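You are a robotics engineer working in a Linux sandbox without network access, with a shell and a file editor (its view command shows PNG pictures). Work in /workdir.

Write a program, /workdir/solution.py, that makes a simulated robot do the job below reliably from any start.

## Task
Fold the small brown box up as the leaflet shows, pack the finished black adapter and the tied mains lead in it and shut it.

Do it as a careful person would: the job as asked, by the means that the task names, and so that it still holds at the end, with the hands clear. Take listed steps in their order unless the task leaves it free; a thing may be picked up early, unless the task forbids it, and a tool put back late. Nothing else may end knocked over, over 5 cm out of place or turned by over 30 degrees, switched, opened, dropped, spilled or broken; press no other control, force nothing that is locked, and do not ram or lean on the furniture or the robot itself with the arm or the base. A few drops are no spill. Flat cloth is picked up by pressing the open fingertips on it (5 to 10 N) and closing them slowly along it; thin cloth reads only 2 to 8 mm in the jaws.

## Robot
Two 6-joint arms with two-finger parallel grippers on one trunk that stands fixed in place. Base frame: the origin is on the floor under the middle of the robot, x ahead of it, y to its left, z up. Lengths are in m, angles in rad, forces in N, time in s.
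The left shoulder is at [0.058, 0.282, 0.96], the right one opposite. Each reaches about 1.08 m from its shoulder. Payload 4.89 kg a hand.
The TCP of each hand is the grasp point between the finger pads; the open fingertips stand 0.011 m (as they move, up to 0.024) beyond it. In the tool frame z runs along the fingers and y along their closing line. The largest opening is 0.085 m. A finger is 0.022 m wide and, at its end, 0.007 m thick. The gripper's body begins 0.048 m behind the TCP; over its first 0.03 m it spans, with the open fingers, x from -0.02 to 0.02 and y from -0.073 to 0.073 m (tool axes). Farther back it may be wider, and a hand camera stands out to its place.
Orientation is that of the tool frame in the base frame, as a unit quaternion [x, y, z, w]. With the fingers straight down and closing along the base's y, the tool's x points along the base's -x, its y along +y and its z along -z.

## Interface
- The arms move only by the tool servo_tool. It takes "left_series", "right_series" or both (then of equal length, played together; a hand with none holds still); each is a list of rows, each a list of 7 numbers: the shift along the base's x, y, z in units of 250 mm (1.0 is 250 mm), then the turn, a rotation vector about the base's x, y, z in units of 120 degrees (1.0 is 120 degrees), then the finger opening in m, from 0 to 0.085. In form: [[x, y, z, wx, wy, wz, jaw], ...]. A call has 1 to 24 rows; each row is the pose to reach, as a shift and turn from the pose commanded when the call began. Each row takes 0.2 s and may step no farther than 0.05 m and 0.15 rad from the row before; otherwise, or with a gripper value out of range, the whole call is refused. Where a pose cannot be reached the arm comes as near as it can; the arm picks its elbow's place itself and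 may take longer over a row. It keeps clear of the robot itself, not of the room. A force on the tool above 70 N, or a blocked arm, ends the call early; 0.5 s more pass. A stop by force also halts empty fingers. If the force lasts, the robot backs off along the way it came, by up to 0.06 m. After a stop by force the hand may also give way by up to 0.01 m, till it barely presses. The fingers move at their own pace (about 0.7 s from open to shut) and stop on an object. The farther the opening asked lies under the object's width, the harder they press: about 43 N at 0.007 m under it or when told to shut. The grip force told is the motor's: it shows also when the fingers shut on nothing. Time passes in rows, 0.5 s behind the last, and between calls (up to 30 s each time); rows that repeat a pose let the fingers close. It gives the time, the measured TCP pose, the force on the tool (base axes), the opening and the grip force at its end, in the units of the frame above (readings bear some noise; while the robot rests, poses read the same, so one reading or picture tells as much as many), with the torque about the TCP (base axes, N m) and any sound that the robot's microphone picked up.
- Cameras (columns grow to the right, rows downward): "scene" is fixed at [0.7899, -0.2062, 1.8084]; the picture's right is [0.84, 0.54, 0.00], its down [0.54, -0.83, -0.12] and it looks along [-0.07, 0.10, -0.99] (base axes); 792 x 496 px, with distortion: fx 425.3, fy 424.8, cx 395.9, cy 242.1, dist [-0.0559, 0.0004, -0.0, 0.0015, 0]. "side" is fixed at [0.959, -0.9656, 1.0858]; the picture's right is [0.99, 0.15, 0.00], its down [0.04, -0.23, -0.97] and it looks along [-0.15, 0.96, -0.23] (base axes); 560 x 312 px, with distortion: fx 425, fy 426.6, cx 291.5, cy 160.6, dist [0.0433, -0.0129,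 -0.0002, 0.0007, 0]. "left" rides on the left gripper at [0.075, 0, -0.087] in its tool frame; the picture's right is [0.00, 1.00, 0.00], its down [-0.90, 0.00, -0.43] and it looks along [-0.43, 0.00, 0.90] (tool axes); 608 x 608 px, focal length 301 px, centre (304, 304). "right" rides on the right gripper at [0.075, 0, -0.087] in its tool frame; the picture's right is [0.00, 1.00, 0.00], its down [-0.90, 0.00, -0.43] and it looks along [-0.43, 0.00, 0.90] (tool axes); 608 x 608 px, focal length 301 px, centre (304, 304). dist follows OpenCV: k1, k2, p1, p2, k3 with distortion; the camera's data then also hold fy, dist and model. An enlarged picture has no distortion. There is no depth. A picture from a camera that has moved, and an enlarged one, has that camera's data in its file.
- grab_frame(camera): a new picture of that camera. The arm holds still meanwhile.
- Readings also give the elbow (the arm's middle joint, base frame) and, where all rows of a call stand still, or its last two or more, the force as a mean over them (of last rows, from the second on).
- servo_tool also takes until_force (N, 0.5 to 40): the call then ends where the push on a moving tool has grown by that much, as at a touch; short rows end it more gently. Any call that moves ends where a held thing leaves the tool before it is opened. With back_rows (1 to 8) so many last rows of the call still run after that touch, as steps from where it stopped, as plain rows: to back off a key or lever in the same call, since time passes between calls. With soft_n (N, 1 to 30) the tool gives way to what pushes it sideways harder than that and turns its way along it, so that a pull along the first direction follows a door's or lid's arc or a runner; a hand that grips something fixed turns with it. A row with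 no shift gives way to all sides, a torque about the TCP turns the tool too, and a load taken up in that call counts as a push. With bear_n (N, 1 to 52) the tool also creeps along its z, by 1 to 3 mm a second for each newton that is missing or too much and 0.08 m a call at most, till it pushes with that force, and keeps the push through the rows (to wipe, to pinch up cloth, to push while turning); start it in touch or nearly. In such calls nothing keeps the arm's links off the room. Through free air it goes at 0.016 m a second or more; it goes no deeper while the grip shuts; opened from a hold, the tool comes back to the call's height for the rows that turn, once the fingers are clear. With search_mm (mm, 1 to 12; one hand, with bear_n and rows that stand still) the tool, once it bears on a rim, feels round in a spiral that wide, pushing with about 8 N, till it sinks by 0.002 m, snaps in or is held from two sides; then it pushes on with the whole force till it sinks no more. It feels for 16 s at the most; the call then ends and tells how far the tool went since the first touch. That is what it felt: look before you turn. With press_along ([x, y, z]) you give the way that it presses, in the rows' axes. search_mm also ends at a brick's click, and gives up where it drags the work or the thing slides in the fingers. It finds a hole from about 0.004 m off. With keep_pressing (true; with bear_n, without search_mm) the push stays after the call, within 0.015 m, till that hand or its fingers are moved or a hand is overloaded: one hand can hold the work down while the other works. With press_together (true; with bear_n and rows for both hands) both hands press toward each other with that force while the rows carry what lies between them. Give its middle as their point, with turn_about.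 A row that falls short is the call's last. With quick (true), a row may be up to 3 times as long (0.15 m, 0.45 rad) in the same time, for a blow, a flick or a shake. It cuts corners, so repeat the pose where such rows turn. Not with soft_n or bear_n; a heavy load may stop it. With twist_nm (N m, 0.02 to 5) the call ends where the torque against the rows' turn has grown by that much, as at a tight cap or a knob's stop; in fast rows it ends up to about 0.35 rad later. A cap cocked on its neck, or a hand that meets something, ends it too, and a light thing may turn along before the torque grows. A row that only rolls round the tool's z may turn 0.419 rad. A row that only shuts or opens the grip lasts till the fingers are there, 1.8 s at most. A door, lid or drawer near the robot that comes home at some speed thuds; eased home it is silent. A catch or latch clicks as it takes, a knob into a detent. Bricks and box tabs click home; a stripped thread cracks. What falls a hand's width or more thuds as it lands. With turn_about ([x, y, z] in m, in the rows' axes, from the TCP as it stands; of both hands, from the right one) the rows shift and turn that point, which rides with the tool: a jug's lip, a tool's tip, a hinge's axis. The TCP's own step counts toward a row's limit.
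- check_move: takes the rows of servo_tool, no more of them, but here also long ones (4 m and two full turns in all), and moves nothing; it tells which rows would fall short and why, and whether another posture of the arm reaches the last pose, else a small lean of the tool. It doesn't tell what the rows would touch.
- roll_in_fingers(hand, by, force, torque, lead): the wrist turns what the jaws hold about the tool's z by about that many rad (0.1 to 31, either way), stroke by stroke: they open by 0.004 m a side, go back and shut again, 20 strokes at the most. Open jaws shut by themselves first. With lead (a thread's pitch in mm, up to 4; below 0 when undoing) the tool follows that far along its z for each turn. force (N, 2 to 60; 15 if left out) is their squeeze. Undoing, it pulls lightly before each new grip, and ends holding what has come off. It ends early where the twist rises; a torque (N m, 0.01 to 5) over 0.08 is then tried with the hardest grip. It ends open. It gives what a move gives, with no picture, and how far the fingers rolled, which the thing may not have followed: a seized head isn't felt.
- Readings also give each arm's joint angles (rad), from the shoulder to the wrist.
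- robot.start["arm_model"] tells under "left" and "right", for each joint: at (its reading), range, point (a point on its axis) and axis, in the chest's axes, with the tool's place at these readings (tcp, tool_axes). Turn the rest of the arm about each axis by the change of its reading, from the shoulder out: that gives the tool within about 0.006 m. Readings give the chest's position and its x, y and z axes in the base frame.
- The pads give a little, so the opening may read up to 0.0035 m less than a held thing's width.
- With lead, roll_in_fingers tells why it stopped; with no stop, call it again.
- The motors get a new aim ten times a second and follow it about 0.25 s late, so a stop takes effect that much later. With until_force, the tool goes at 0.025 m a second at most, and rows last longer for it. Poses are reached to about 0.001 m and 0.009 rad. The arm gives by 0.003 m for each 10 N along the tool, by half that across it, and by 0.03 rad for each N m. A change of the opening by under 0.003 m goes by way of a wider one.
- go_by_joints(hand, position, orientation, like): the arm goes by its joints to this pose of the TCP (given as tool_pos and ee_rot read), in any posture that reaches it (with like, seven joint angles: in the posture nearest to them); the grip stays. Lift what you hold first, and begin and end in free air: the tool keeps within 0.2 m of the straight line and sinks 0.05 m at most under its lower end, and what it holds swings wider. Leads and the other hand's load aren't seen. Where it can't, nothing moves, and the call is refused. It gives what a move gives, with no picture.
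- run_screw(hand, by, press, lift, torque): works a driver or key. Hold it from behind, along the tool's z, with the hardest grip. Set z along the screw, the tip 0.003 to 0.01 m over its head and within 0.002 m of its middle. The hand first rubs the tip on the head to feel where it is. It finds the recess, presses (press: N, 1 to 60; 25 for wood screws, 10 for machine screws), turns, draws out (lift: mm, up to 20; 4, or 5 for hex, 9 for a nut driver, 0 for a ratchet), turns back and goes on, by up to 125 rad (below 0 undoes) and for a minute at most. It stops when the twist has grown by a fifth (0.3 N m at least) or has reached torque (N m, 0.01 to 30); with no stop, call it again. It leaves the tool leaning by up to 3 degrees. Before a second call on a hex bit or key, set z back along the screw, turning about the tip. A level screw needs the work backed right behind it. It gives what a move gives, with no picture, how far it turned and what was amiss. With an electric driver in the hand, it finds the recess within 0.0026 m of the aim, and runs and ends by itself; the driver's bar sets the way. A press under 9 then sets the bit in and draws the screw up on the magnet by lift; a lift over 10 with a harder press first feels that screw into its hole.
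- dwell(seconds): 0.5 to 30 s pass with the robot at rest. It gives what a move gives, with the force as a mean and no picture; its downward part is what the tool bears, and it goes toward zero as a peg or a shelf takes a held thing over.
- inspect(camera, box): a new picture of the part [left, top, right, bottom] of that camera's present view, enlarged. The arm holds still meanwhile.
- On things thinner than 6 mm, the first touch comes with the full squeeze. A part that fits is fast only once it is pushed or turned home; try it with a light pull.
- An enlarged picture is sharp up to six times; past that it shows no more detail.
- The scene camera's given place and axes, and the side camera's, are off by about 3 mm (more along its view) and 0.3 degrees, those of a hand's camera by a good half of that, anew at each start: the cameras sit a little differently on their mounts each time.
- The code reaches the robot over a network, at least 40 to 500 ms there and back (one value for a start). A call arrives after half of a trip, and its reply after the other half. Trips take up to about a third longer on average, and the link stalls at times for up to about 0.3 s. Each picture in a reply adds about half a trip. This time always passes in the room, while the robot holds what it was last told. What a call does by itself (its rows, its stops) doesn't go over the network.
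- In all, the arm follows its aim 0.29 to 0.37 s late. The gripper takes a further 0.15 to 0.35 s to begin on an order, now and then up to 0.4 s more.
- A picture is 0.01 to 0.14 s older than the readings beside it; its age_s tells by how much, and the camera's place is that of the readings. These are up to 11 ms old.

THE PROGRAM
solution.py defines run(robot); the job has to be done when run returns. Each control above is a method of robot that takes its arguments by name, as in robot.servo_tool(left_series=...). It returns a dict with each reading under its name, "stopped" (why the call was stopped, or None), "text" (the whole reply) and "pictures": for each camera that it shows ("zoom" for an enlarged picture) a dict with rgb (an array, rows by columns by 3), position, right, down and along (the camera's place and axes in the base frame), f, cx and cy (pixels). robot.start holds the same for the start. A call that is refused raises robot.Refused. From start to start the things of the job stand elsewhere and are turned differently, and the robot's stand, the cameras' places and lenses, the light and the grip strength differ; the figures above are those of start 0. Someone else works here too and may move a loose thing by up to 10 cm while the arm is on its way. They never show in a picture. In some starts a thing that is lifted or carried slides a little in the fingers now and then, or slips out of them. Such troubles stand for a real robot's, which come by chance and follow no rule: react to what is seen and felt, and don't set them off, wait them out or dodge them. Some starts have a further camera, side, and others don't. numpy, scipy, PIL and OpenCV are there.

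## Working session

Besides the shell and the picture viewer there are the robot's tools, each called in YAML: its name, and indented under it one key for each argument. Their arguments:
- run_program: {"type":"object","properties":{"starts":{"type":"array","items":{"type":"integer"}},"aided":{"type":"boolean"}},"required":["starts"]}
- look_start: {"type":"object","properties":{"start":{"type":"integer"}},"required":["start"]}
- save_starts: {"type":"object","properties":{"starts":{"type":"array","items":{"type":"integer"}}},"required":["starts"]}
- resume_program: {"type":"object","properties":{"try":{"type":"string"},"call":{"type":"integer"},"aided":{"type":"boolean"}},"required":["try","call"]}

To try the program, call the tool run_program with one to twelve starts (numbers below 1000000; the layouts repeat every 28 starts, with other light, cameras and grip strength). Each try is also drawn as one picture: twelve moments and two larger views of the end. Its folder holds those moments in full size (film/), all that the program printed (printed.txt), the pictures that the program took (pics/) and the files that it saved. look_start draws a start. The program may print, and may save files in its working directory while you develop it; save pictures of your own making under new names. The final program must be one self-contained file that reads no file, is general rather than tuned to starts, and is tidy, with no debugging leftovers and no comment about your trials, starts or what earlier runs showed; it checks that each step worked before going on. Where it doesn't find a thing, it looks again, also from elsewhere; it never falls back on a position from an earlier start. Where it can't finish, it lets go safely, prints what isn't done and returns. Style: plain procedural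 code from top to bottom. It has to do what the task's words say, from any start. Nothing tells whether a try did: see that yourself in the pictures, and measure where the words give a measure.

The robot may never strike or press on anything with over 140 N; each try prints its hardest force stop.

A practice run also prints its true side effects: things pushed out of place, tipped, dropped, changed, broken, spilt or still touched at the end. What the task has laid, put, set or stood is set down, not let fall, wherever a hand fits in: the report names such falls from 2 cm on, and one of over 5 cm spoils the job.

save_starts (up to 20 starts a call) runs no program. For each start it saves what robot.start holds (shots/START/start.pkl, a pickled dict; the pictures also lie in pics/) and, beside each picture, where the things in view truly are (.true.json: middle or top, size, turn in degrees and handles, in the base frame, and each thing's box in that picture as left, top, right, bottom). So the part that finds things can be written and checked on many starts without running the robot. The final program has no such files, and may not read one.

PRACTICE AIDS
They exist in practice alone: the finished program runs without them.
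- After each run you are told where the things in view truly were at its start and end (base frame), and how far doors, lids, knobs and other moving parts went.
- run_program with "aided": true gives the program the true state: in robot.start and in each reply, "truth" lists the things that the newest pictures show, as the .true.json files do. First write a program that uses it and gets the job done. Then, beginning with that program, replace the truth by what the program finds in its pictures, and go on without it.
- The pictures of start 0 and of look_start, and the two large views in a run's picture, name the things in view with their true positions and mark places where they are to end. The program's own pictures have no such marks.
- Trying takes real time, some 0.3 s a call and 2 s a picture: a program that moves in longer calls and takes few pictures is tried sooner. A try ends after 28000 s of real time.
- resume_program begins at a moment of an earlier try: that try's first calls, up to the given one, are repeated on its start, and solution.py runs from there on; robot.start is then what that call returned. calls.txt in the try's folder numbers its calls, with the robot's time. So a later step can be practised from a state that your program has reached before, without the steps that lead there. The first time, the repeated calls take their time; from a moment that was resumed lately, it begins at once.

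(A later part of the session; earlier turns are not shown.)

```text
truly, parts that move: small brown box left front ear turns from 90 (shut) to 0 (open) degrees: -0 at the start, -72.4 to 150.4 on the way, 89.6 at the end; small brown box right lid wing turns from 90 (shut) to 0 (open) degrees: 0 at the start, 0 to 153.4 on the way, 91.5 at the end; small brown box lid flap turns from 90 (shut) to 0 (open) degrees: -0 at the start, -0 to 124.8 on the way, 88.1 at the end; small brown box left side turns from 90 (shut) to 0 (open) degrees: -0 at the start, -0 to 161.3 on the way, 90.8 at the end; small brown box lid turns from 90 (shut) to 0 (open) degrees: -0 at the start, -0.7 to 92.1 on the way, 92.1 at the end; small brown box right back ear turns from 90 (shut) to 0 (open) degrees: 0 at the start, -69.1 to 150.1 on the way, 89.6 at the end; small brown box left back ear turns from 90 (shut) to 0 (open) degrees: 0 at the start, -72.5 to 149.9 on the way, 89.6 at the end; small brown box back wall turns from 90 (shut) to 0 (open) degrees: -0 at the start, -0.3 to 90.4 on the way, 89.6 at the end

start 21: the program ran to its end; ended at 843 s after 312 calls; force stops 0; side effects: none; picture: runs/038_start21/film.png
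truly, at the start (base frame, m): small brown box middle [0.689, -0.083, 0.741], turned 45.0 degrees; finished black adapter middle [0.848, -0.292, 0.764], turned -134.0 degrees; small brown box inside top [0.688, -0.082, 0.742], turned 45.0 degrees; tied mains lead middle [0.407, 0.106, 0.754], turned -109.0 degrees; small brown box right lid wing middle [0.633, 0.117, 0.741], turned to 0.0 degrees (shut 90.0, open 0.0); small brown box lid flap middle [0.505, 0.1, 0.741], turned to -0.0 degrees (shut 90.0, open 0.0); small brown box left side middle [0.608, -0.164, 0.741], turned to -0.0 degrees (shut 90.0, open 0.0); leaflet middle [0.835, 0.144, 0.883], turned -43.0 degrees; small brown box left front ear middle [0.672, -0.226, 0.741], turned to -0.0 degrees (shut 90.0, open 0.0); small brown box lid middle [0.563, 0.042, 0.741], turned to -0.0 degrees (shut 90.0, open 0.0); small brown box left back ear middle [0.545, -0.101, 0.741], turned to 0.0 degrees (shut 90.0, open 0.0); small brown box right back ear middle [0.705, 0.061, 0.741], turned to 0.0 degrees (shut 90.0, open 0.0); small brown box back wall middle [0.624, -0.019, 0.741], turned to -0.0 degrees (shut 90.0, open 0.0); small brown box left lid wing middle [0.488, -0.03, 0.741], turned to 0.0 degrees (shut 90.0, open 0.0); small brown box front wall middle [0.753, -0.146, 0.741], turned to -0.0 degrees (shut 90.0, open 0.0); small brown box wall top middle [0.774, -0.168, 0.741], turned to -0.0 degrees (shut 90.0, open 0.0)
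truly, at the end (base frame, m): small brown box middle [0.672, -0.085, 0.741], turned 34.0 degrees; finished black adapter middle [0.678, -0.107, 0.765], turned -58.0 degrees; small brown box inside top [0.671, -0.084, 0.742], turned 34.0 degrees; tied mains lead middle [0.65, -0.051, 0.756], turned 34.0 degrees; small brown box wall top middle [0.706, -0.134, 0.797], turned to 87.4 degrees (shut 90.0, open 0.0); small brown box right front ear middle [0.752, -0.103, 0.768], turned to 89.6 degrees (shut 90.0, open 0.0); small brown box front wall middle [0.707, -0.136, 0.769], turned to 89.5 degrees (shut 90.0, open 0.0); small brown box inner wall middle [0.704, -0.132, 0.77], turned to 91.8 degrees (shut 90.0, open 0.0); small brown box lid flap middle [0.703, -0.13, 0.769], turned to 87.9 degrees (shut 90.0, open 0.0); small brown box lid middle [0.67, -0.081, 0.795], turned to 92.2 degrees (shut 90.0, open 0.0); small brown box right lid wing middle [0.739, -0.038, 0.774], turned to 93.2 degrees (shut 90.0, open 0.0); small brown box left front ear middle [0.66, -0.166, 0.768], turned to 89.6 degrees (shut 90.0, open 0.0); small brown box right side middle [0.743, -0.037, 0.769], turned to 91.3 degrees (shut 90.0, open 0.0); small brown box left lid wing middle [0.603, -0.13, 0.774], turned to 90.5 degrees (shut 90.0, open 0.0); small brown box left side middle [0.602, -0.133, 0.769], turned to 90.9 degrees (shut 90.0, open 0.0); small brown box back wall middle [0.637, -0.033, 0.769], turned to 89.6 degrees (shut 90.0, open 0.0)
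truly, parts that move: small brown box right lid wing turns from 90 (shut) to 0 (open) degrees: 0 at the start, 0 to 156.2 on the way, 93.2 at the end; small brown box lid flap turns from 90 (shut) to 0 (open) degrees: -0 at the start, -0 to 128.2 on the way, 87.9 at the end; small brown box left side turns from 90 (shut) to 0 (open) degrees: -0 at the start, -0 to 161 on the way, 90.9 at the end; small brown box left front ear turns from 90 (shut) to 0 (open) degrees: -0 at the start, -71.5 to 149.6 on the way, 89.6 at the end; small brown box lid turns from 90 (shut) to 0 (open) degrees: -0 at the start, -0.7 to 92.2 on the way, 92.2 at the end; small brown box left back ear turns from 90 (shut) to 0 (open) degrees: 0 at the start, -71.3 to 148.7 on the way, 89.6 at the end; small brown box right back ear turns from 90 (shut) to 0 (open) degrees: 0 at the start, -71.3 to 149.1 on the way, 89.6 at the end; small brown box back wall turns from 90 (shut) to 0 (open) degrees: -0 at the start, -0.3 to 90.4 on the way, 89.6 at the end

start 22: the program ran to its end; ended at 867 s after 306 calls; force stops 0; side effects: none; picture: runs/038_start22/film.png
truly, at the start (base frame, m): small brown box middle [0.711, -0.068, 0.741], turned 74.0 degrees; finished black adapter middle [0.953, -0.16, 0.764], turned -179.0 degrees; small brown box inside top [0.71, -0.068, 0.742], turned 74.0 degrees; tied mains lead middle [0.381, 0.196, 0.754], turned 143.0 degrees; line lamp switch rocker middle [0.767, 0.343, 1.193], turned to 7.0 degrees (shut -7.0, open 7.0); leaflet middle [0.76, 0.217, 0.883], turned -41.0 degrees; small brown box left back ear middle [0.595, -0.154, 0.741], turned to 0.0 degrees (shut 90.0, open 0.0); small brown box left side middle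 [0.68, -0.178, 0.741], turned to -0.0 degrees (shut 90.0, open 0.0); small brown box left lid wing middle [0.51, -0.119, 0.741], turned to 0.0 degrees (shut 90.0, open 0.0); small brown box right back ear middle [0.656, 0.065, 0.741], turned to 0.0 degrees (shut 90.0, open 0.0); small brown box left front ear middle [0.766, -0.202, 0.741], turned to -0.0 degrees (shut 90.0, open 0.0); small brown box back wall middle [0.624, -0.044, 0.741], turned to -0.0 degrees (shut 90.0, open 0.0); small brown box right lid wing middle [0.566, 0.08, 0.741], turned to 0.0 degrees (shut 90.0, open 0.0); small brown box right side middle [0.742, 0.041, 0.741], turned to -0.0 degrees (shut 90.0, open 0.0); small brown box lid middle [0.541, -0.021, 0.741], turned to -0.0 degrees (shut 90.0, open 0.0); small brown box front wall middle [0.798, -0.093, 0.741], turned to -0.0 degrees (shut 90.0, open 0.0)
truly, at the end (base frame, m): small brown box middle [0.684, -0.093, 0.741], turned 37.0 degrees; finished black adapter middle [0.689, -0.109, 0.765], turned -58.0 degrees; small brown box inside top [0.683, -0.092, 0.742], turned 37.0 degrees; tied mains lead middle [0.456, 0.048, 0.759], turned 49.0 degrees; small brown box wall top middle [0.72, -0.141, 0.797], turned to 87.5 degrees (shut 90.0, open 0.0); small brown box right front ear middle [0.765, -0.107, 0.768], turned to 89.6 degrees (shut 90.0, open 0.0); small brown box front wall middle [0.721, -0.143, 0.769], turned to 89.5 degrees (shut 90.0, open 0.0); small brown box inner wall middle [0.718, -0.139, 0.77], turned to 91.8 degrees (shut 90.0, open 0.0); line lamp switch rocker middle [0.767, 0.343, 1.193], turned to 7.0 degrees (shut -7.0, open 7.0); small brown box lid flap middle [0.529, 0.114, 0.747], turned to 14.1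 degrees (shut 90.0, open 0.0); small brown box left front ear middle [0.675, -0.175, 0.769], turned to 89.6 degrees (shut 90.0, open 0.0); leaflet middle [0.762, 0.22, 0.883], turned -41.0 degrees; small brown box right lid wing middle [0.641, 0.1, 0.762], turned to 91.8 degrees (shut 90.0, open 0.0); small brown box right side middle [0.752, -0.041, 0.769], turned to 90.5 degrees (shut 90.0, open 0.0); small brown box left lid wing middle [0.511, 0.002, 0.762], turned to 92.9 degrees (shut 90.0, open 0.0); small brown box lid middle [0.578, 0.048, 0.741], turned to -1.0 degrees (shut 90.0, open 0.0)
truly, parts that move: line lamp switch rocker turns from -7 (shut) to 7 (open) degrees: 7 at the start, 7 to 7 on the way, 7 at the end; small brown box left back ear turns from 90 (shut) to 0 (open) degrees: 0 at the start, -72.2 to 150.4 on the way, 85.5 at the end; small brown box left side turns from 90 (shut) to 0 (open) degrees: -0 at the start, -0 to 161.2 on the way, 90 at the end; small brown box left lid wing turns from 90 (shut) to 0 (open) degrees: 0 at the start, 0 to 155.4 on the way, 92.9 at the end; small brown box right back ear turns from 90 (shut) to 0 (open) degrees: 0 at the start, -70.2 to 150 on the way, 85.8 at the end; small brown box left front ear turns from 90 (shut) to 0 (open) degrees: -0 at the start, -72.1 to 150.8 on the way, 89.6 at the end; small brown box back wall turns from 90 (shut) to 0 (open) degrees: -0 at the start, -1.3 to 90.4 on the way, 0.6 at the end; small brown box right lid wing turns from 90 (shut) to 0 (open) degrees: 0 at the start, 0 to 154 on the way, 91.8 at the end

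start 24: the program ran to its end; ended at 830 s after 308 calls; force stops 0; side effects: none; picture: runs/038_start24/film.png
truly, at the start (base frame, m): small brown box middle [0.762, -0.037, 0.741], turned 42.0 degrees; finished black adapter middle [0.972, -0.209, 0.764], turned 168.0 degrees; small brown box inside top [0.761, -0.036, 0.742], turned 42.0 degrees; tied mains lead middle [0.526, 0.219, 0.754], turned -91.0 degrees; line lamp switch rocker middle [0.838, 0.343, 1.193], turned to 7.0 degrees (shut -7.0, open 7.0); small brown box lid flap middle [0.588, 0.155, 0.741], turned to -0.0 degrees (shut 90.0, open 0.0); small brown box right lid wing middle [0.718, 0.166, 0.741], turned to 0.0 degrees (shut 90.0, open 0.0); small brown box lid middle [0.643, 0.094, 0.741], turned to -0.0 degrees (shut 90.0, open 0.0); small brown box left front ear middle [0.737, -0.18, 0.741], turned to -0.0 degrees (shut 90.0, open 0.0); small brown box left side middle [0.677, -0.114, 0.741], turned to -0.0 degrees (shut 90.0, open 0.0); small brown box right back ear middle [0.787, 0.105, 0.741], turned to 0.0 degrees (shut 90.0, open 0.0); small brown box left lid wing middle [0.564, 0.027, 0.741], turned to 0.0 degrees (shut 90.0, open 0.0); small brown box back wall middle [0.701, 0.03, 0.741], turned to -0.0 degrees (shut 90.0, open 0.0); small brown box left back ear middle [0.618, -0.047, 0.741], turned to 0.0 degrees (shut 90.0, open 0.0); small brown box front wall middle [0.822, -0.104, 0.741], turned to -0.0 degrees (shut 90.0, open 0.0); small brown box wall top middle [0.843, -0.127, 0.741], turned to -0.0 degrees (shut 90.0, open 0.0)
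truly, at the end (base frame, m): small brown box middle [0.686, -0.023, 0.741], turned 35.0 degrees; finished black adapter middle [0.694, -0.044, 0.765], turned -56.0 degrees; small brown box inside top [0.686, -0.022, 0.742], turned 35.0 degrees; tied mains lead middle [0.662, 0.002, 0.756], turned 35.0 degrees; small brown box wall top middle [0.721, -0.072, 0.797], turned to 87.2 degrees (shut 90.0, open 0.0); line lamp switch rocker middle [0.838, 0.343, 1.193], turned to 7.0 degrees (shut -7.0, open 7.0); small brown box back wall middle [0.65, 0.029, 0.769], turned to 88.0 degrees (shut 90.0, open 0.0); small brown box right back ear middle [0.697, 0.058, 0.768], turned to 89.6 degrees (shut 90.0, open 0.0); small brown box lid middle [0.683, -0.018, 0.796], turned to 92.7 degrees (shut 90.0, open 0.0); small brown box front wall middle [0.722, -0.074, 0.769], turned to 89.5 degrees (shut 90.0, open 0.0); small brown box right front ear middle [0.767, -0.039, 0.768], turned to 89.6 degrees (shut 90.0, open 0.0); small brown box lid flap middle [0.718, -0.067, 0.772], turned to 87.2 degrees (shut 90.0, open 0.0); small brown box inner wall middle [0.719, -0.069, 0.77], turned to 92.0 degrees (shut 90.0, open 0.0); small brown box left back ear middle [0.606, -0.007, 0.768], turned to 89.6 degrees (shut 90.0, open 0.0); small brown box left front ear middle [0.675, -0.104, 0.768], turned to 89.6 degrees (shut 90.0, open 0.0); small brown box right lid wing middle [0.751, 0.026, 0.775], turned to 93.1 degrees (shut 90.0, open 0.0)
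truly, parts that move: line lamp switch rocker turns from -7 (shut) to 7 (open) degrees: 7 at the start, 7 to 7 on the way, 7 at the end; small brown box lid flap turns from 90 (shut) to 0 (open) degrees: -0 at the start, -0 to 123.9 on the way, 87.2 at the end; small brown box right lid wing turns from 90 (shut) to 0 (open) degrees: 0 at the start, 0 to 156.2 on the way, 93.1 at the end; small brown box lid turns from 90 (shut) to 0 (open) degrees: -0 at the start, -1.1 to 92.7 on the way, 92.7 at the end; small brown box left front ear turns from 90 (shut) to 0 (open) degrees: -0 at the start, -61.5 to 149.9 on the way, 89.6 at the end; small brown box left side turns from 90 (shut) to 0 (open) degrees: -0 at the start, -0 to 158.2 on the way, 91 at the end; small brown box right back ear turns from 90 (shut) to 0 (open) degrees: 0 at the start, -71.4 to 149.7 on the way, 89.6 at the end; small brown box left lid wing turns from 90 (shut) to 0 (open) degrees: 0 at the start, 0 to 153.8 on the way, 91.7 at the end

start 25: the program ran to its end; ended at 789 s after 291 calls; force stops 0; side effects: none; picture: runs/038_start25/film.png
truly, at the start (base frame, m): small brown box middle [0.719, -0.045, 0.741], turned 44.0 degrees; finished black adapter middle [0.902, -0.282, 0.764], turned 179.0 degrees; small brown box inside top [0.718, -0.044, 0.742], turned 44.0 degrees; tied mains lead middle [0.407, 0.11, 0.754], turned 133.0 degrees; small brown box lid flap middle [0.541, 0.143, 0.741], turned to -0.0 degrees (shut 90.0, open 0.0); small brown box lid middle [0.597, 0.083, 0.741], turned to -0.0 degrees (shut 90.0, open 0.0); small brown box left lid wing middle [0.52, 0.015, 0.741], turned to 0.0 degrees (shut 90.0, open 0.0); small brown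 box right lid wing middle [0.67, 0.157, 0.741], turned to 0.0 degrees (shut 90.0, open 0.0); small brown box back wall middle [0.657, 0.021, 0.741], turned to -0.0 degrees (shut 90.0, open 0.0); leaflet middle [0.802, 0.211, 0.883], turned -43.0 degrees; small brown box left back ear middle [0.575, -0.058, 0.741], turned to 0.0 degrees (shut 90.0, open 0.0); small brown box left front ear middle [0.698, -0.188, 0.741], turned to -0.0 degrees (shut 90.0, open 0.0); small brown box right back ear middle [0.74, 0.098, 0.741], turned to 0.0 degrees (shut 90.0, open 0.0); line lamp switch rocker middle [0.767, 0.343, 1.193], turned to 7.0 degrees (shut -7.0, open 7.0); small brown box left side middle [0.636, -0.123, 0.741], turned to -0.0 degrees (shut 90.0, open 0.0); small brown box right side middle [0.802, 0.034, 0.741], turned to -0.0 degrees (shut 90.0, open 0.0)
truly, at the end (base frame, m): small brown box middle [0.682, -0.078, 0.741], turned 33.0 degrees; finished black adapter middle [0.69, -0.1, 0.765], turned -57.0 degrees; small brown box inside top [0.682, -0.077, 0.742], turned 33.0 degrees; tied mains lead middle [0.66, -0.047, 0.756], turned 33.0 degrees; small brown box wall top middle [0.716, -0.128, 0.797], turned to 87.4 degrees (shut 90.0, open 0.0); small brown box right front ear middle [0.762, -0.097, 0.768], turned to 89.6 degrees (shut 90.0, open 0.0); small brown box lid flap middle [0.712, -0.123, 0.772], turned to 87.4 degrees (shut 90.0, open 0.0); small brown box front wall middle [0.717, -0.13, 0.769], turned to 89.5 degrees (shut 90.0, open 0.0); line lamp switch rocker middle [0.767, 0.343, 1.193], turned to 7.0 degrees (shut -7.0, open 7.0); small brown box inner wall middle [0.714, -0.125, 0.77], turned to 91.9 degrees (shut 90.0,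 open 0.0); small brown box lid middle [0.679, -0.073, 0.797], turned to 92.5 degrees (shut 90.0, open 0.0); small brown box left front ear middle [0.668, -0.159, 0.768], turned to 89.6 degrees (shut 90.0, open 0.0); small brown box right lid wing middle [0.749, -0.031, 0.776], turned to 92.6 degrees (shut 90.0, open 0.0); small brown box right side middle [0.754, -0.031, 0.769], turned to 91.3 degrees (shut 90.0, open 0.0); leaflet middle [0.802, 0.211, 0.883], turned -43.0 degrees; small brown box left lid wing middle [0.613, -0.121, 0.776], turned to 91.5 degrees (shut 90.0, open 0.0)
truly, parts that move: small brown box lid flap turns from 90 (shut) to 0 (open) degrees: -0 at the start, -0 to 126.9 on the way, 87.4 at the end; small brown box lid turns from 90 (shut) to 0 (open) degrees: -0 at the start, -1 to 92.6 on the way, 92.5 at the end; small brown box left lid wing turns from 90 (shut) to 0 (open) degrees: 0 at the start, 0 to 153.5 on the way, 91.5 at the end; small brown box right lid wing turns from 90 (shut) to 0 (open) degrees: 0 at the start, 0 to 155.7 on the way, 92.6 at the end; small brown box back wall turns from 90 (shut) to 0 (open) degrees: -0 at the start, -0.2 to 90.4 on the way, 87.9 at the end; small brown box left back ear turns from 90 (shut) to 0 (open) degrees: 0 at the start, -71.7 to 149.6 on the way, 89.5 at the end; small brown box left front ear turns from 90 (shut) to 0 (open) degrees: -0 at the start, -71.7 to 150.6 on the way, 89.6 at the end; small brown box right back ear turns from 90 (shut) to 0 (open) degrees: 0 at the start, -69.9 to 149.4 on the way, 89.6 at the end

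start 26: the program ran to its end; ended at 832 s after 298 calls; force stops 0; side effects: none; picture: runs/038_start26/film.png
truly, at the start (base frame, m): small brown box middle [0.618, -0.033, 0.741], turned -103.0 degrees; finished black adapter middle [0.812, -0.277, 0.764], turned -111.0 degrees; small brown box inside top [0.619, -0.033, 0.742], turned -103.0 degrees; tied mains lead middle [0.593, 0.303, 0.754], turned 0.0 degrees; small brown box right back ear middle [0.68, -0.163, 0.741], turned to 0.0 degrees (shut 90.0, open 0.0); small brown box right side middle [0.593, -0.144, 0.741], turned to -0.0 degrees (shut 90.0, open 0.0); small brown box left front ear middle [0.556, 0.098, 0.741], turned to -0.0 degrees (shut 90.0, open 0.0); small brown box right lid wing middle [0.771, -0.173, 0.741], turned to 0.0 degrees (shut 90.0, open 0.0); small brown box left side middle [0.643, 0.079, 0.741], turned to -0.0 degrees (shut 90.0, open 0.0); small brown box right front ear middle [0.506, -0.124, 0.741], turned to -0.0 degrees (shut 90.0, open 0.0); small brown box back wall middle [0.706, -0.052, 0.741], turned to -0.0 degrees (shut 90.0, open 0.0); small brown box left back ear middle [0.73, 0.059, 0.741], turned to 0.0 degrees (shut 90.0, open 0.0); small brown box lid middle [0.79, -0.071, 0.741], turned to -0.0 degrees (shut 90.0, open 0.0); small brown box front wall middle [0.53, -0.013, 0.741], turned to -0.0 degrees (shut 90.0, open 0.0); small brown box wall top middle [0.5, -0.006, 0.741], turned to -0.0 degrees (shut 90.0, open 0.0); leaflet middle [0.888, 0.117, 0.883], turned -49.0 degrees
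truly, at the end (base frame, m): small brown box middle [0.596, -0.014, 0.741], turned -135.0 degrees; finished black adapter middle [0.583, 0.004, 0.765], turned 136.0 degrees; small brown box inside top [0.597, -0.015, 0.742], turned -135.0 degrees; tied mains lead middle [0.624, -0.043, 0.756], turned -135.0 degrees; small brown box wall top middle [0.553, 0.028, 0.797], turned to 87.9 degrees (shut 90.0, open 0.0); small brown box left front ear middle [0.592, 0.068, 0.768], turned to 89.6 degrees (shut 90.0, open 0.0); small brown box lid flap middle [0.557, 0.024, 0.773], turned to 87.8 degrees (shut 90.0, open 0.0); small brown box front wall middle [0.551, 0.03, 0.769], turned to 89.5 degrees (shut 90.0, open 0.0); small brown box inner wall middle [0.555, 0.026, 0.769], turned to 91.4 degrees (shut 90.0, open 0.0); small brown box lid middle [0.6, -0.018, 0.797], turned to 92.1 degrees (shut 90.0, open 0.0); small brown box left lid wing middle [0.655, 0.043, 0.776], turned to 92.3 degrees (shut 90.0, open 0.0); small brown box right front ear middle [0.514, -0.012, 0.768], turned to 89.6 degrees (shut 90.0, open 0.0); small brown box left side middle [0.656, 0.047, 0.769], turned to 91.3 degrees (shut 90.0, open 0.0); small brown box back wall middle [0.641, -0.058, 0.769], turned to 87.9 degrees (shut 90.0, open 0.0); small brown box left back ear middle [0.678, -0.016, 0.768], turned to 89.6 degrees (shut 90.0, open 0.0); small brown box right lid wing middle [0.54, -0.074, 0.776], turned to 91.7 degrees (shut 90.0, open 0.0)
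truly, parts that move: small brown box right back ear turns from 90 (shut) to 0 (open) degrees: 0 at the start, -71.3 to 150.4 on the way, 89.6 at the end; small brown box right side turns from 90 (shut) to 0 (open) degrees: -0 at the start, -0 to 161 on the way, 91.3 at the end; small brown box left front ear turns from 90 (shut) to 0 (open) degrees: -0 at the start, -71 to 150 on the way, 89.6 at the end; small brown box right lid wing turns from 90 (shut) to 0 (open) degrees: 0 at the start, 0 to 153.9 on the way, 91.7 at the end; small brown box left side turns from 90 (shut) to 0 (open) degrees: -0 at the start, -0 to 160.9 on the way, 91.3 at the end; small brown box right front ear turns from 90 (shut) to 0 (open) degrees: -0 at the start, -71.4 to 150.1 on the way, 89.6 at the end; small brown box back wall turns from 90 (shut) to 0 (open) degrees: -0 at the start, -1 to 90.4 on the way, 87.9 at the end; small brown box left back ear turns from 90 (shut) to 0 (open) degrees: 0 at the start, -71 to 150.1 on the way, 89.6 at the end

start 27: the program ran to its end; ended at 810 s after 285 calls; force stops 0; side effects: none; picture: runs/038_start27/film.png
truly, at the start (base frame, m): small brown box middle [0.703, 0.116, 0.741], turned 41.0 degrees; finished black adapter middle [0.972, -0.035, 0.764], turned 167.0 degrees; small brown box inside top [0.702, 0.117, 0.742], turned 41.0 degrees; tied mains lead middle [0.363, 0.252, 0.754], turned -18.0 degrees; line lamp switch rocker middle [0.767, 0.484, 1.193], turned to 7.0 degrees (shut -7.0, open 7.0); leaflet middle [0.85, 0.279, 0.883], turned -47.0 degrees; small brown box right lid wing middle [0.662, 0.32, 0.741], turned to 0.0 degrees (shut 90.0, open 0.0); small brown box right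 back ear middle [0.73, 0.258, 0.741], turned to 0.0 degrees (shut 90.0, open 0.0); small brown box lid middle [0.587, 0.249, 0.741], turned to -0.0 degrees (shut 90.0, open 0.0); small brown box lid flap middle [0.532, 0.311, 0.741], turned to -0.0 degrees (shut 90.0, open 0.0); small brown box back wall middle [0.644, 0.184, 0.741], turned to -0.0 degrees (shut 90.0, open 0.0); small brown box right side middle [0.789, 0.191, 0.741], turned to -0.0 degrees (shut 90.0, open 0.0); small brown box left front ear middle [0.676, -0.026, 0.741], turned to -0.0 degrees (shut 90.0, open 0.0); small brown box left lid wing middle [0.507, 0.184, 0.741], turned to 0.0 degrees (shut 90.0, open 0.0); small brown box left side middle [0.617, 0.041, 0.741], turned to -0.0 degrees (shut 90.0, open 0.0); small brown box right front ear middle [0.847, 0.124, 0.741], turned to -0.0 degrees (shut 90.0, open 0.0)
truly, at the end (base frame, m): small brown box middle [0.719, 0.029, 0.741], turned 40.0 degrees; finished black adapter middle [0.727, 0.011, 0.765], turned -46.0 degrees; small brown box inside top [0.719, 0.03, 0.742], turned 40.0 degrees; tied mains lead middle [0.42, 0.171, 0.754], turned -15.0 degrees; small brown box lid flap middle [0.581, 0.194, 0.839], turned to 71.4 degrees (shut 90.0, open 0.0); small brown box wall top middle [0.758, -0.017, 0.797], turned to 87.4 degrees (shut 90.0, open 0.0); small brown box inner wall middle [0.756, -0.015, 0.77], turned to 91.9 degrees (shut 90.0, open 0.0); small brown box front wall middle [0.76, -0.018, 0.769], turned to 89.5 degrees (shut 90.0, open 0.0); small brown box left front ear middle [0.715, -0.053, 0.768], turned to 89.6 degrees (shut 90.0, open 0.0); small brown box right front ear middle [0.801, 0.02, 0.768], turned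 to 89.6 degrees (shut 90.0, open 0.0); small brown box right lid wing middle [0.679, 0.203, 0.811], turned to 93.2 degrees (shut 90.0, open 0.0); line lamp switch rocker middle [0.767, 0.484, 1.193], turned to 7.0 degrees (shut -7.0, open 7.0); small brown box left side middle [0.654, -0.026, 0.769], turned to 91.0 degrees (shut 90.0, open 0.0); small brown box right side middle [0.785, 0.084, 0.769], turned to 91.2 degrees (shut 90.0, open 0.0); small brown box lid middle [0.613, 0.156, 0.791], turned to -0.2 degrees (shut 90.0, open 0.0); small brown box left lid wing middle [0.554, 0.098, 0.811], turned to 92.4 degrees (shut 90.0, open 0.0)
truly, parts that move: line lamp switch rocker turns from -7 (shut) to 7 (open) degrees: 7 at the start, 7 to 7 on the way, 7 at the end; small brown box right lid wing turns from 90 (shut) to 0 (open) degrees: 0 at the start, 0 to 156.3 on the way, 93.2 at the end; small brown box right back ear turns from 90 (shut) to 0 (open) degrees: 0 at the start, -71.3 to 149.4 on the way, 88.5 at the end; small brown box lid turns from 90 (shut) to 0 (open) degrees: -0 at the start, -1.6 to 14.4 on the way, -0.2 at the end; small brown box lid flap turns from 90 (shut) to 0 (open) degrees: -0 at the start, -0 to 122 on the way, 71.4 at the end; small brown box back wall turns from 90 (shut) to 0 (open) degrees: -0 at the start, -0.7 to 90.4 on the way, 25.7 at the end; small brown box right side turns from 90 (shut) to 0 (open) degrees: -0 at the start, -0 to 161 on the way, 91.2 at the end; small brown box left front ear turns from 90 (shut) to 0 (open) degrees: -0 at the start, -70.1 to 150.5 on the way, 89.6 at the end

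start 2: the program ran to its end; ended at 793 s after 298 calls; force stops 0; side effects: none; picture: runs/038_start2/film.png
truly, at the start (base frame, m): small brown box middle [0.677, 0.073, 0.741], turned 82.0 degrees; finished black adapter middle [0.993, -0.192, 0.764], turned 74.0 degrees; small brown box inside top [0.676, 0.073, 0.742], turned 82.0 degrees; tied mains lead middle [0.561, 0.328, 0.754], turned 20.0 degrees; line lamp switch rocker middle [0.838, 0.413, 1.193], turned to 7.0 degrees (shut -7.0, open 7.0); small brown box left back ear middle [0.574, -0.028, 0.741], turned to 0.0 degrees (shut 90.0, open 0.0); small brown box left lid wing middle [0.485, -0.006, 0.741], turned to 0.0 degrees (shut 90.0, open 0.0); small brown box left side middle [0.662, -0.04, 0.741], turned to -0.0 degrees (shut 90.0, open 0.0); small brown box right back ear middle [0.604, 0.198, 0.741], turned to 0.0 degrees (shut 90.0, open 0.0); small brown box right lid wing middle [0.512, 0.199, 0.741], turned to 0.0 degrees (shut 90.0, open 0.0); small brown box right side middle [0.692, 0.186, 0.741], turned to -0.0 degrees (shut 90.0, open 0.0); small brown box left front ear middle [0.751, -0.051, 0.741], turned to -0.0 degrees (shut 90.0, open 0.0); small brown box back wall middle [0.588, 0.085, 0.741], turned to -0.0 degrees (shut 90.0, open 0.0); small brown box lid middle [0.502, 0.096, 0.741], turned to -0.0 degrees (shut 90.0, open 0.0); small brown box right front ear middle [0.78, 0.174, 0.741], turned to -0.0 degrees (shut 90.0, open 0.0); small brown box lid flap middle [0.421, 0.107, 0.741], turned to -0.0 degrees (shut 90.0, open 0.0)
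truly, at the end (base frame, m): small brown box middle [0.729, 0.006, 0.741], turned 33.0 degrees; finished black adapter middle [0.736, -0.015, 0.765], turned -59.0 degrees; small brown box inside top [0.728, 0.007, 0.742], turned 33.0 degrees; tied mains lead middle [0.709, 0.037, 0.756], turned 32.0 degrees; small brown box wall top middle [0.762, -0.044, 0.797], turned to 87.3 degrees (shut 90.0, open 0.0); small brown box lid flap middle [0.758, -0.039, 0.772], turned to 87.3 degrees (shut 90.0, open 0.0); small brown box front wall middle [0.763, -0.046, 0.769], turned to 89.5 degrees (shut 90.0, open 0.0); small brown box inner wall middle [0.76, -0.042, 0.77], turned to 92.0 degrees (shut 90.0, open 0.0); line lamp switch rocker middle [0.838, 0.413, 1.193], turned to 7.0 degrees (shut -7.0, open 7.0); small brown box lid middle [0.726, 0.011, 0.796], turned to 92.6 degrees (shut 90.0, open 0.0); small brown box left front ear middle [0.714, -0.075, 0.768], turned to 89.6 degrees (shut 90.0, open 0.0); small brown box right front ear middle [0.808, -0.013, 0.768], turned to 89.6 degrees (shut 90.0, open 0.0); small brown box left lid wing middle [0.659, -0.037, 0.775], turned to 91.9 degrees (shut 90.0, open 0.0); small brown box right lid wing middle [0.796, 0.053, 0.775], turned to 91.2 degrees (shut 90.0, open 0.0); small brown box left side middle [0.657, -0.041, 0.769], turned to 90.5 degrees (shut 90.0, open 0.0); small brown box right side middle [0.8, 0.053, 0.769], turned to 91.3 degrees (shut 90.0, open 0.0)
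truly, parts that move: line lamp switch rocker turns from -7 (shut) to 7 (open) degrees: 7 at the start, 7 to 7 on the way, 7 at the end; small brown box left back ear turns from 90 (shut) to 0 (open) degrees: 0 at the start, -71.5 to 150 on the way, 89.5 at the end; small brown box left lid wing turns from 90 (shut) to 0 (open) degrees: 0 at the start, 0 to 154.6 on the way, 91.9 at the end; small brown box left side turns from 90 (shut) to 0 (open) degrees: -0 at the start, -0 to 161 on the way, 90.5 at the end; small brown box right back ear turns from 90 (shut) to 0 (open) degrees: 0 at the start, -71.4 to 149.3 on the way, 89.6 at the end; small brown box right lid wing turns from 90 (shut) to 0 (open) degrees: 0 at the start, 0 to 153.1 on the way, 91.2 at the end; small brown box right side turns from 90 (shut) to 0 (open) degrees: -0 at the start, -0 to 161 on the way, 91.3 at the end; small brown box left front ear turns from 90 (shut) to 0 (open) degrees: -0 at the start, -71.5 to 149.9 on the way, 89.6 at the end
```

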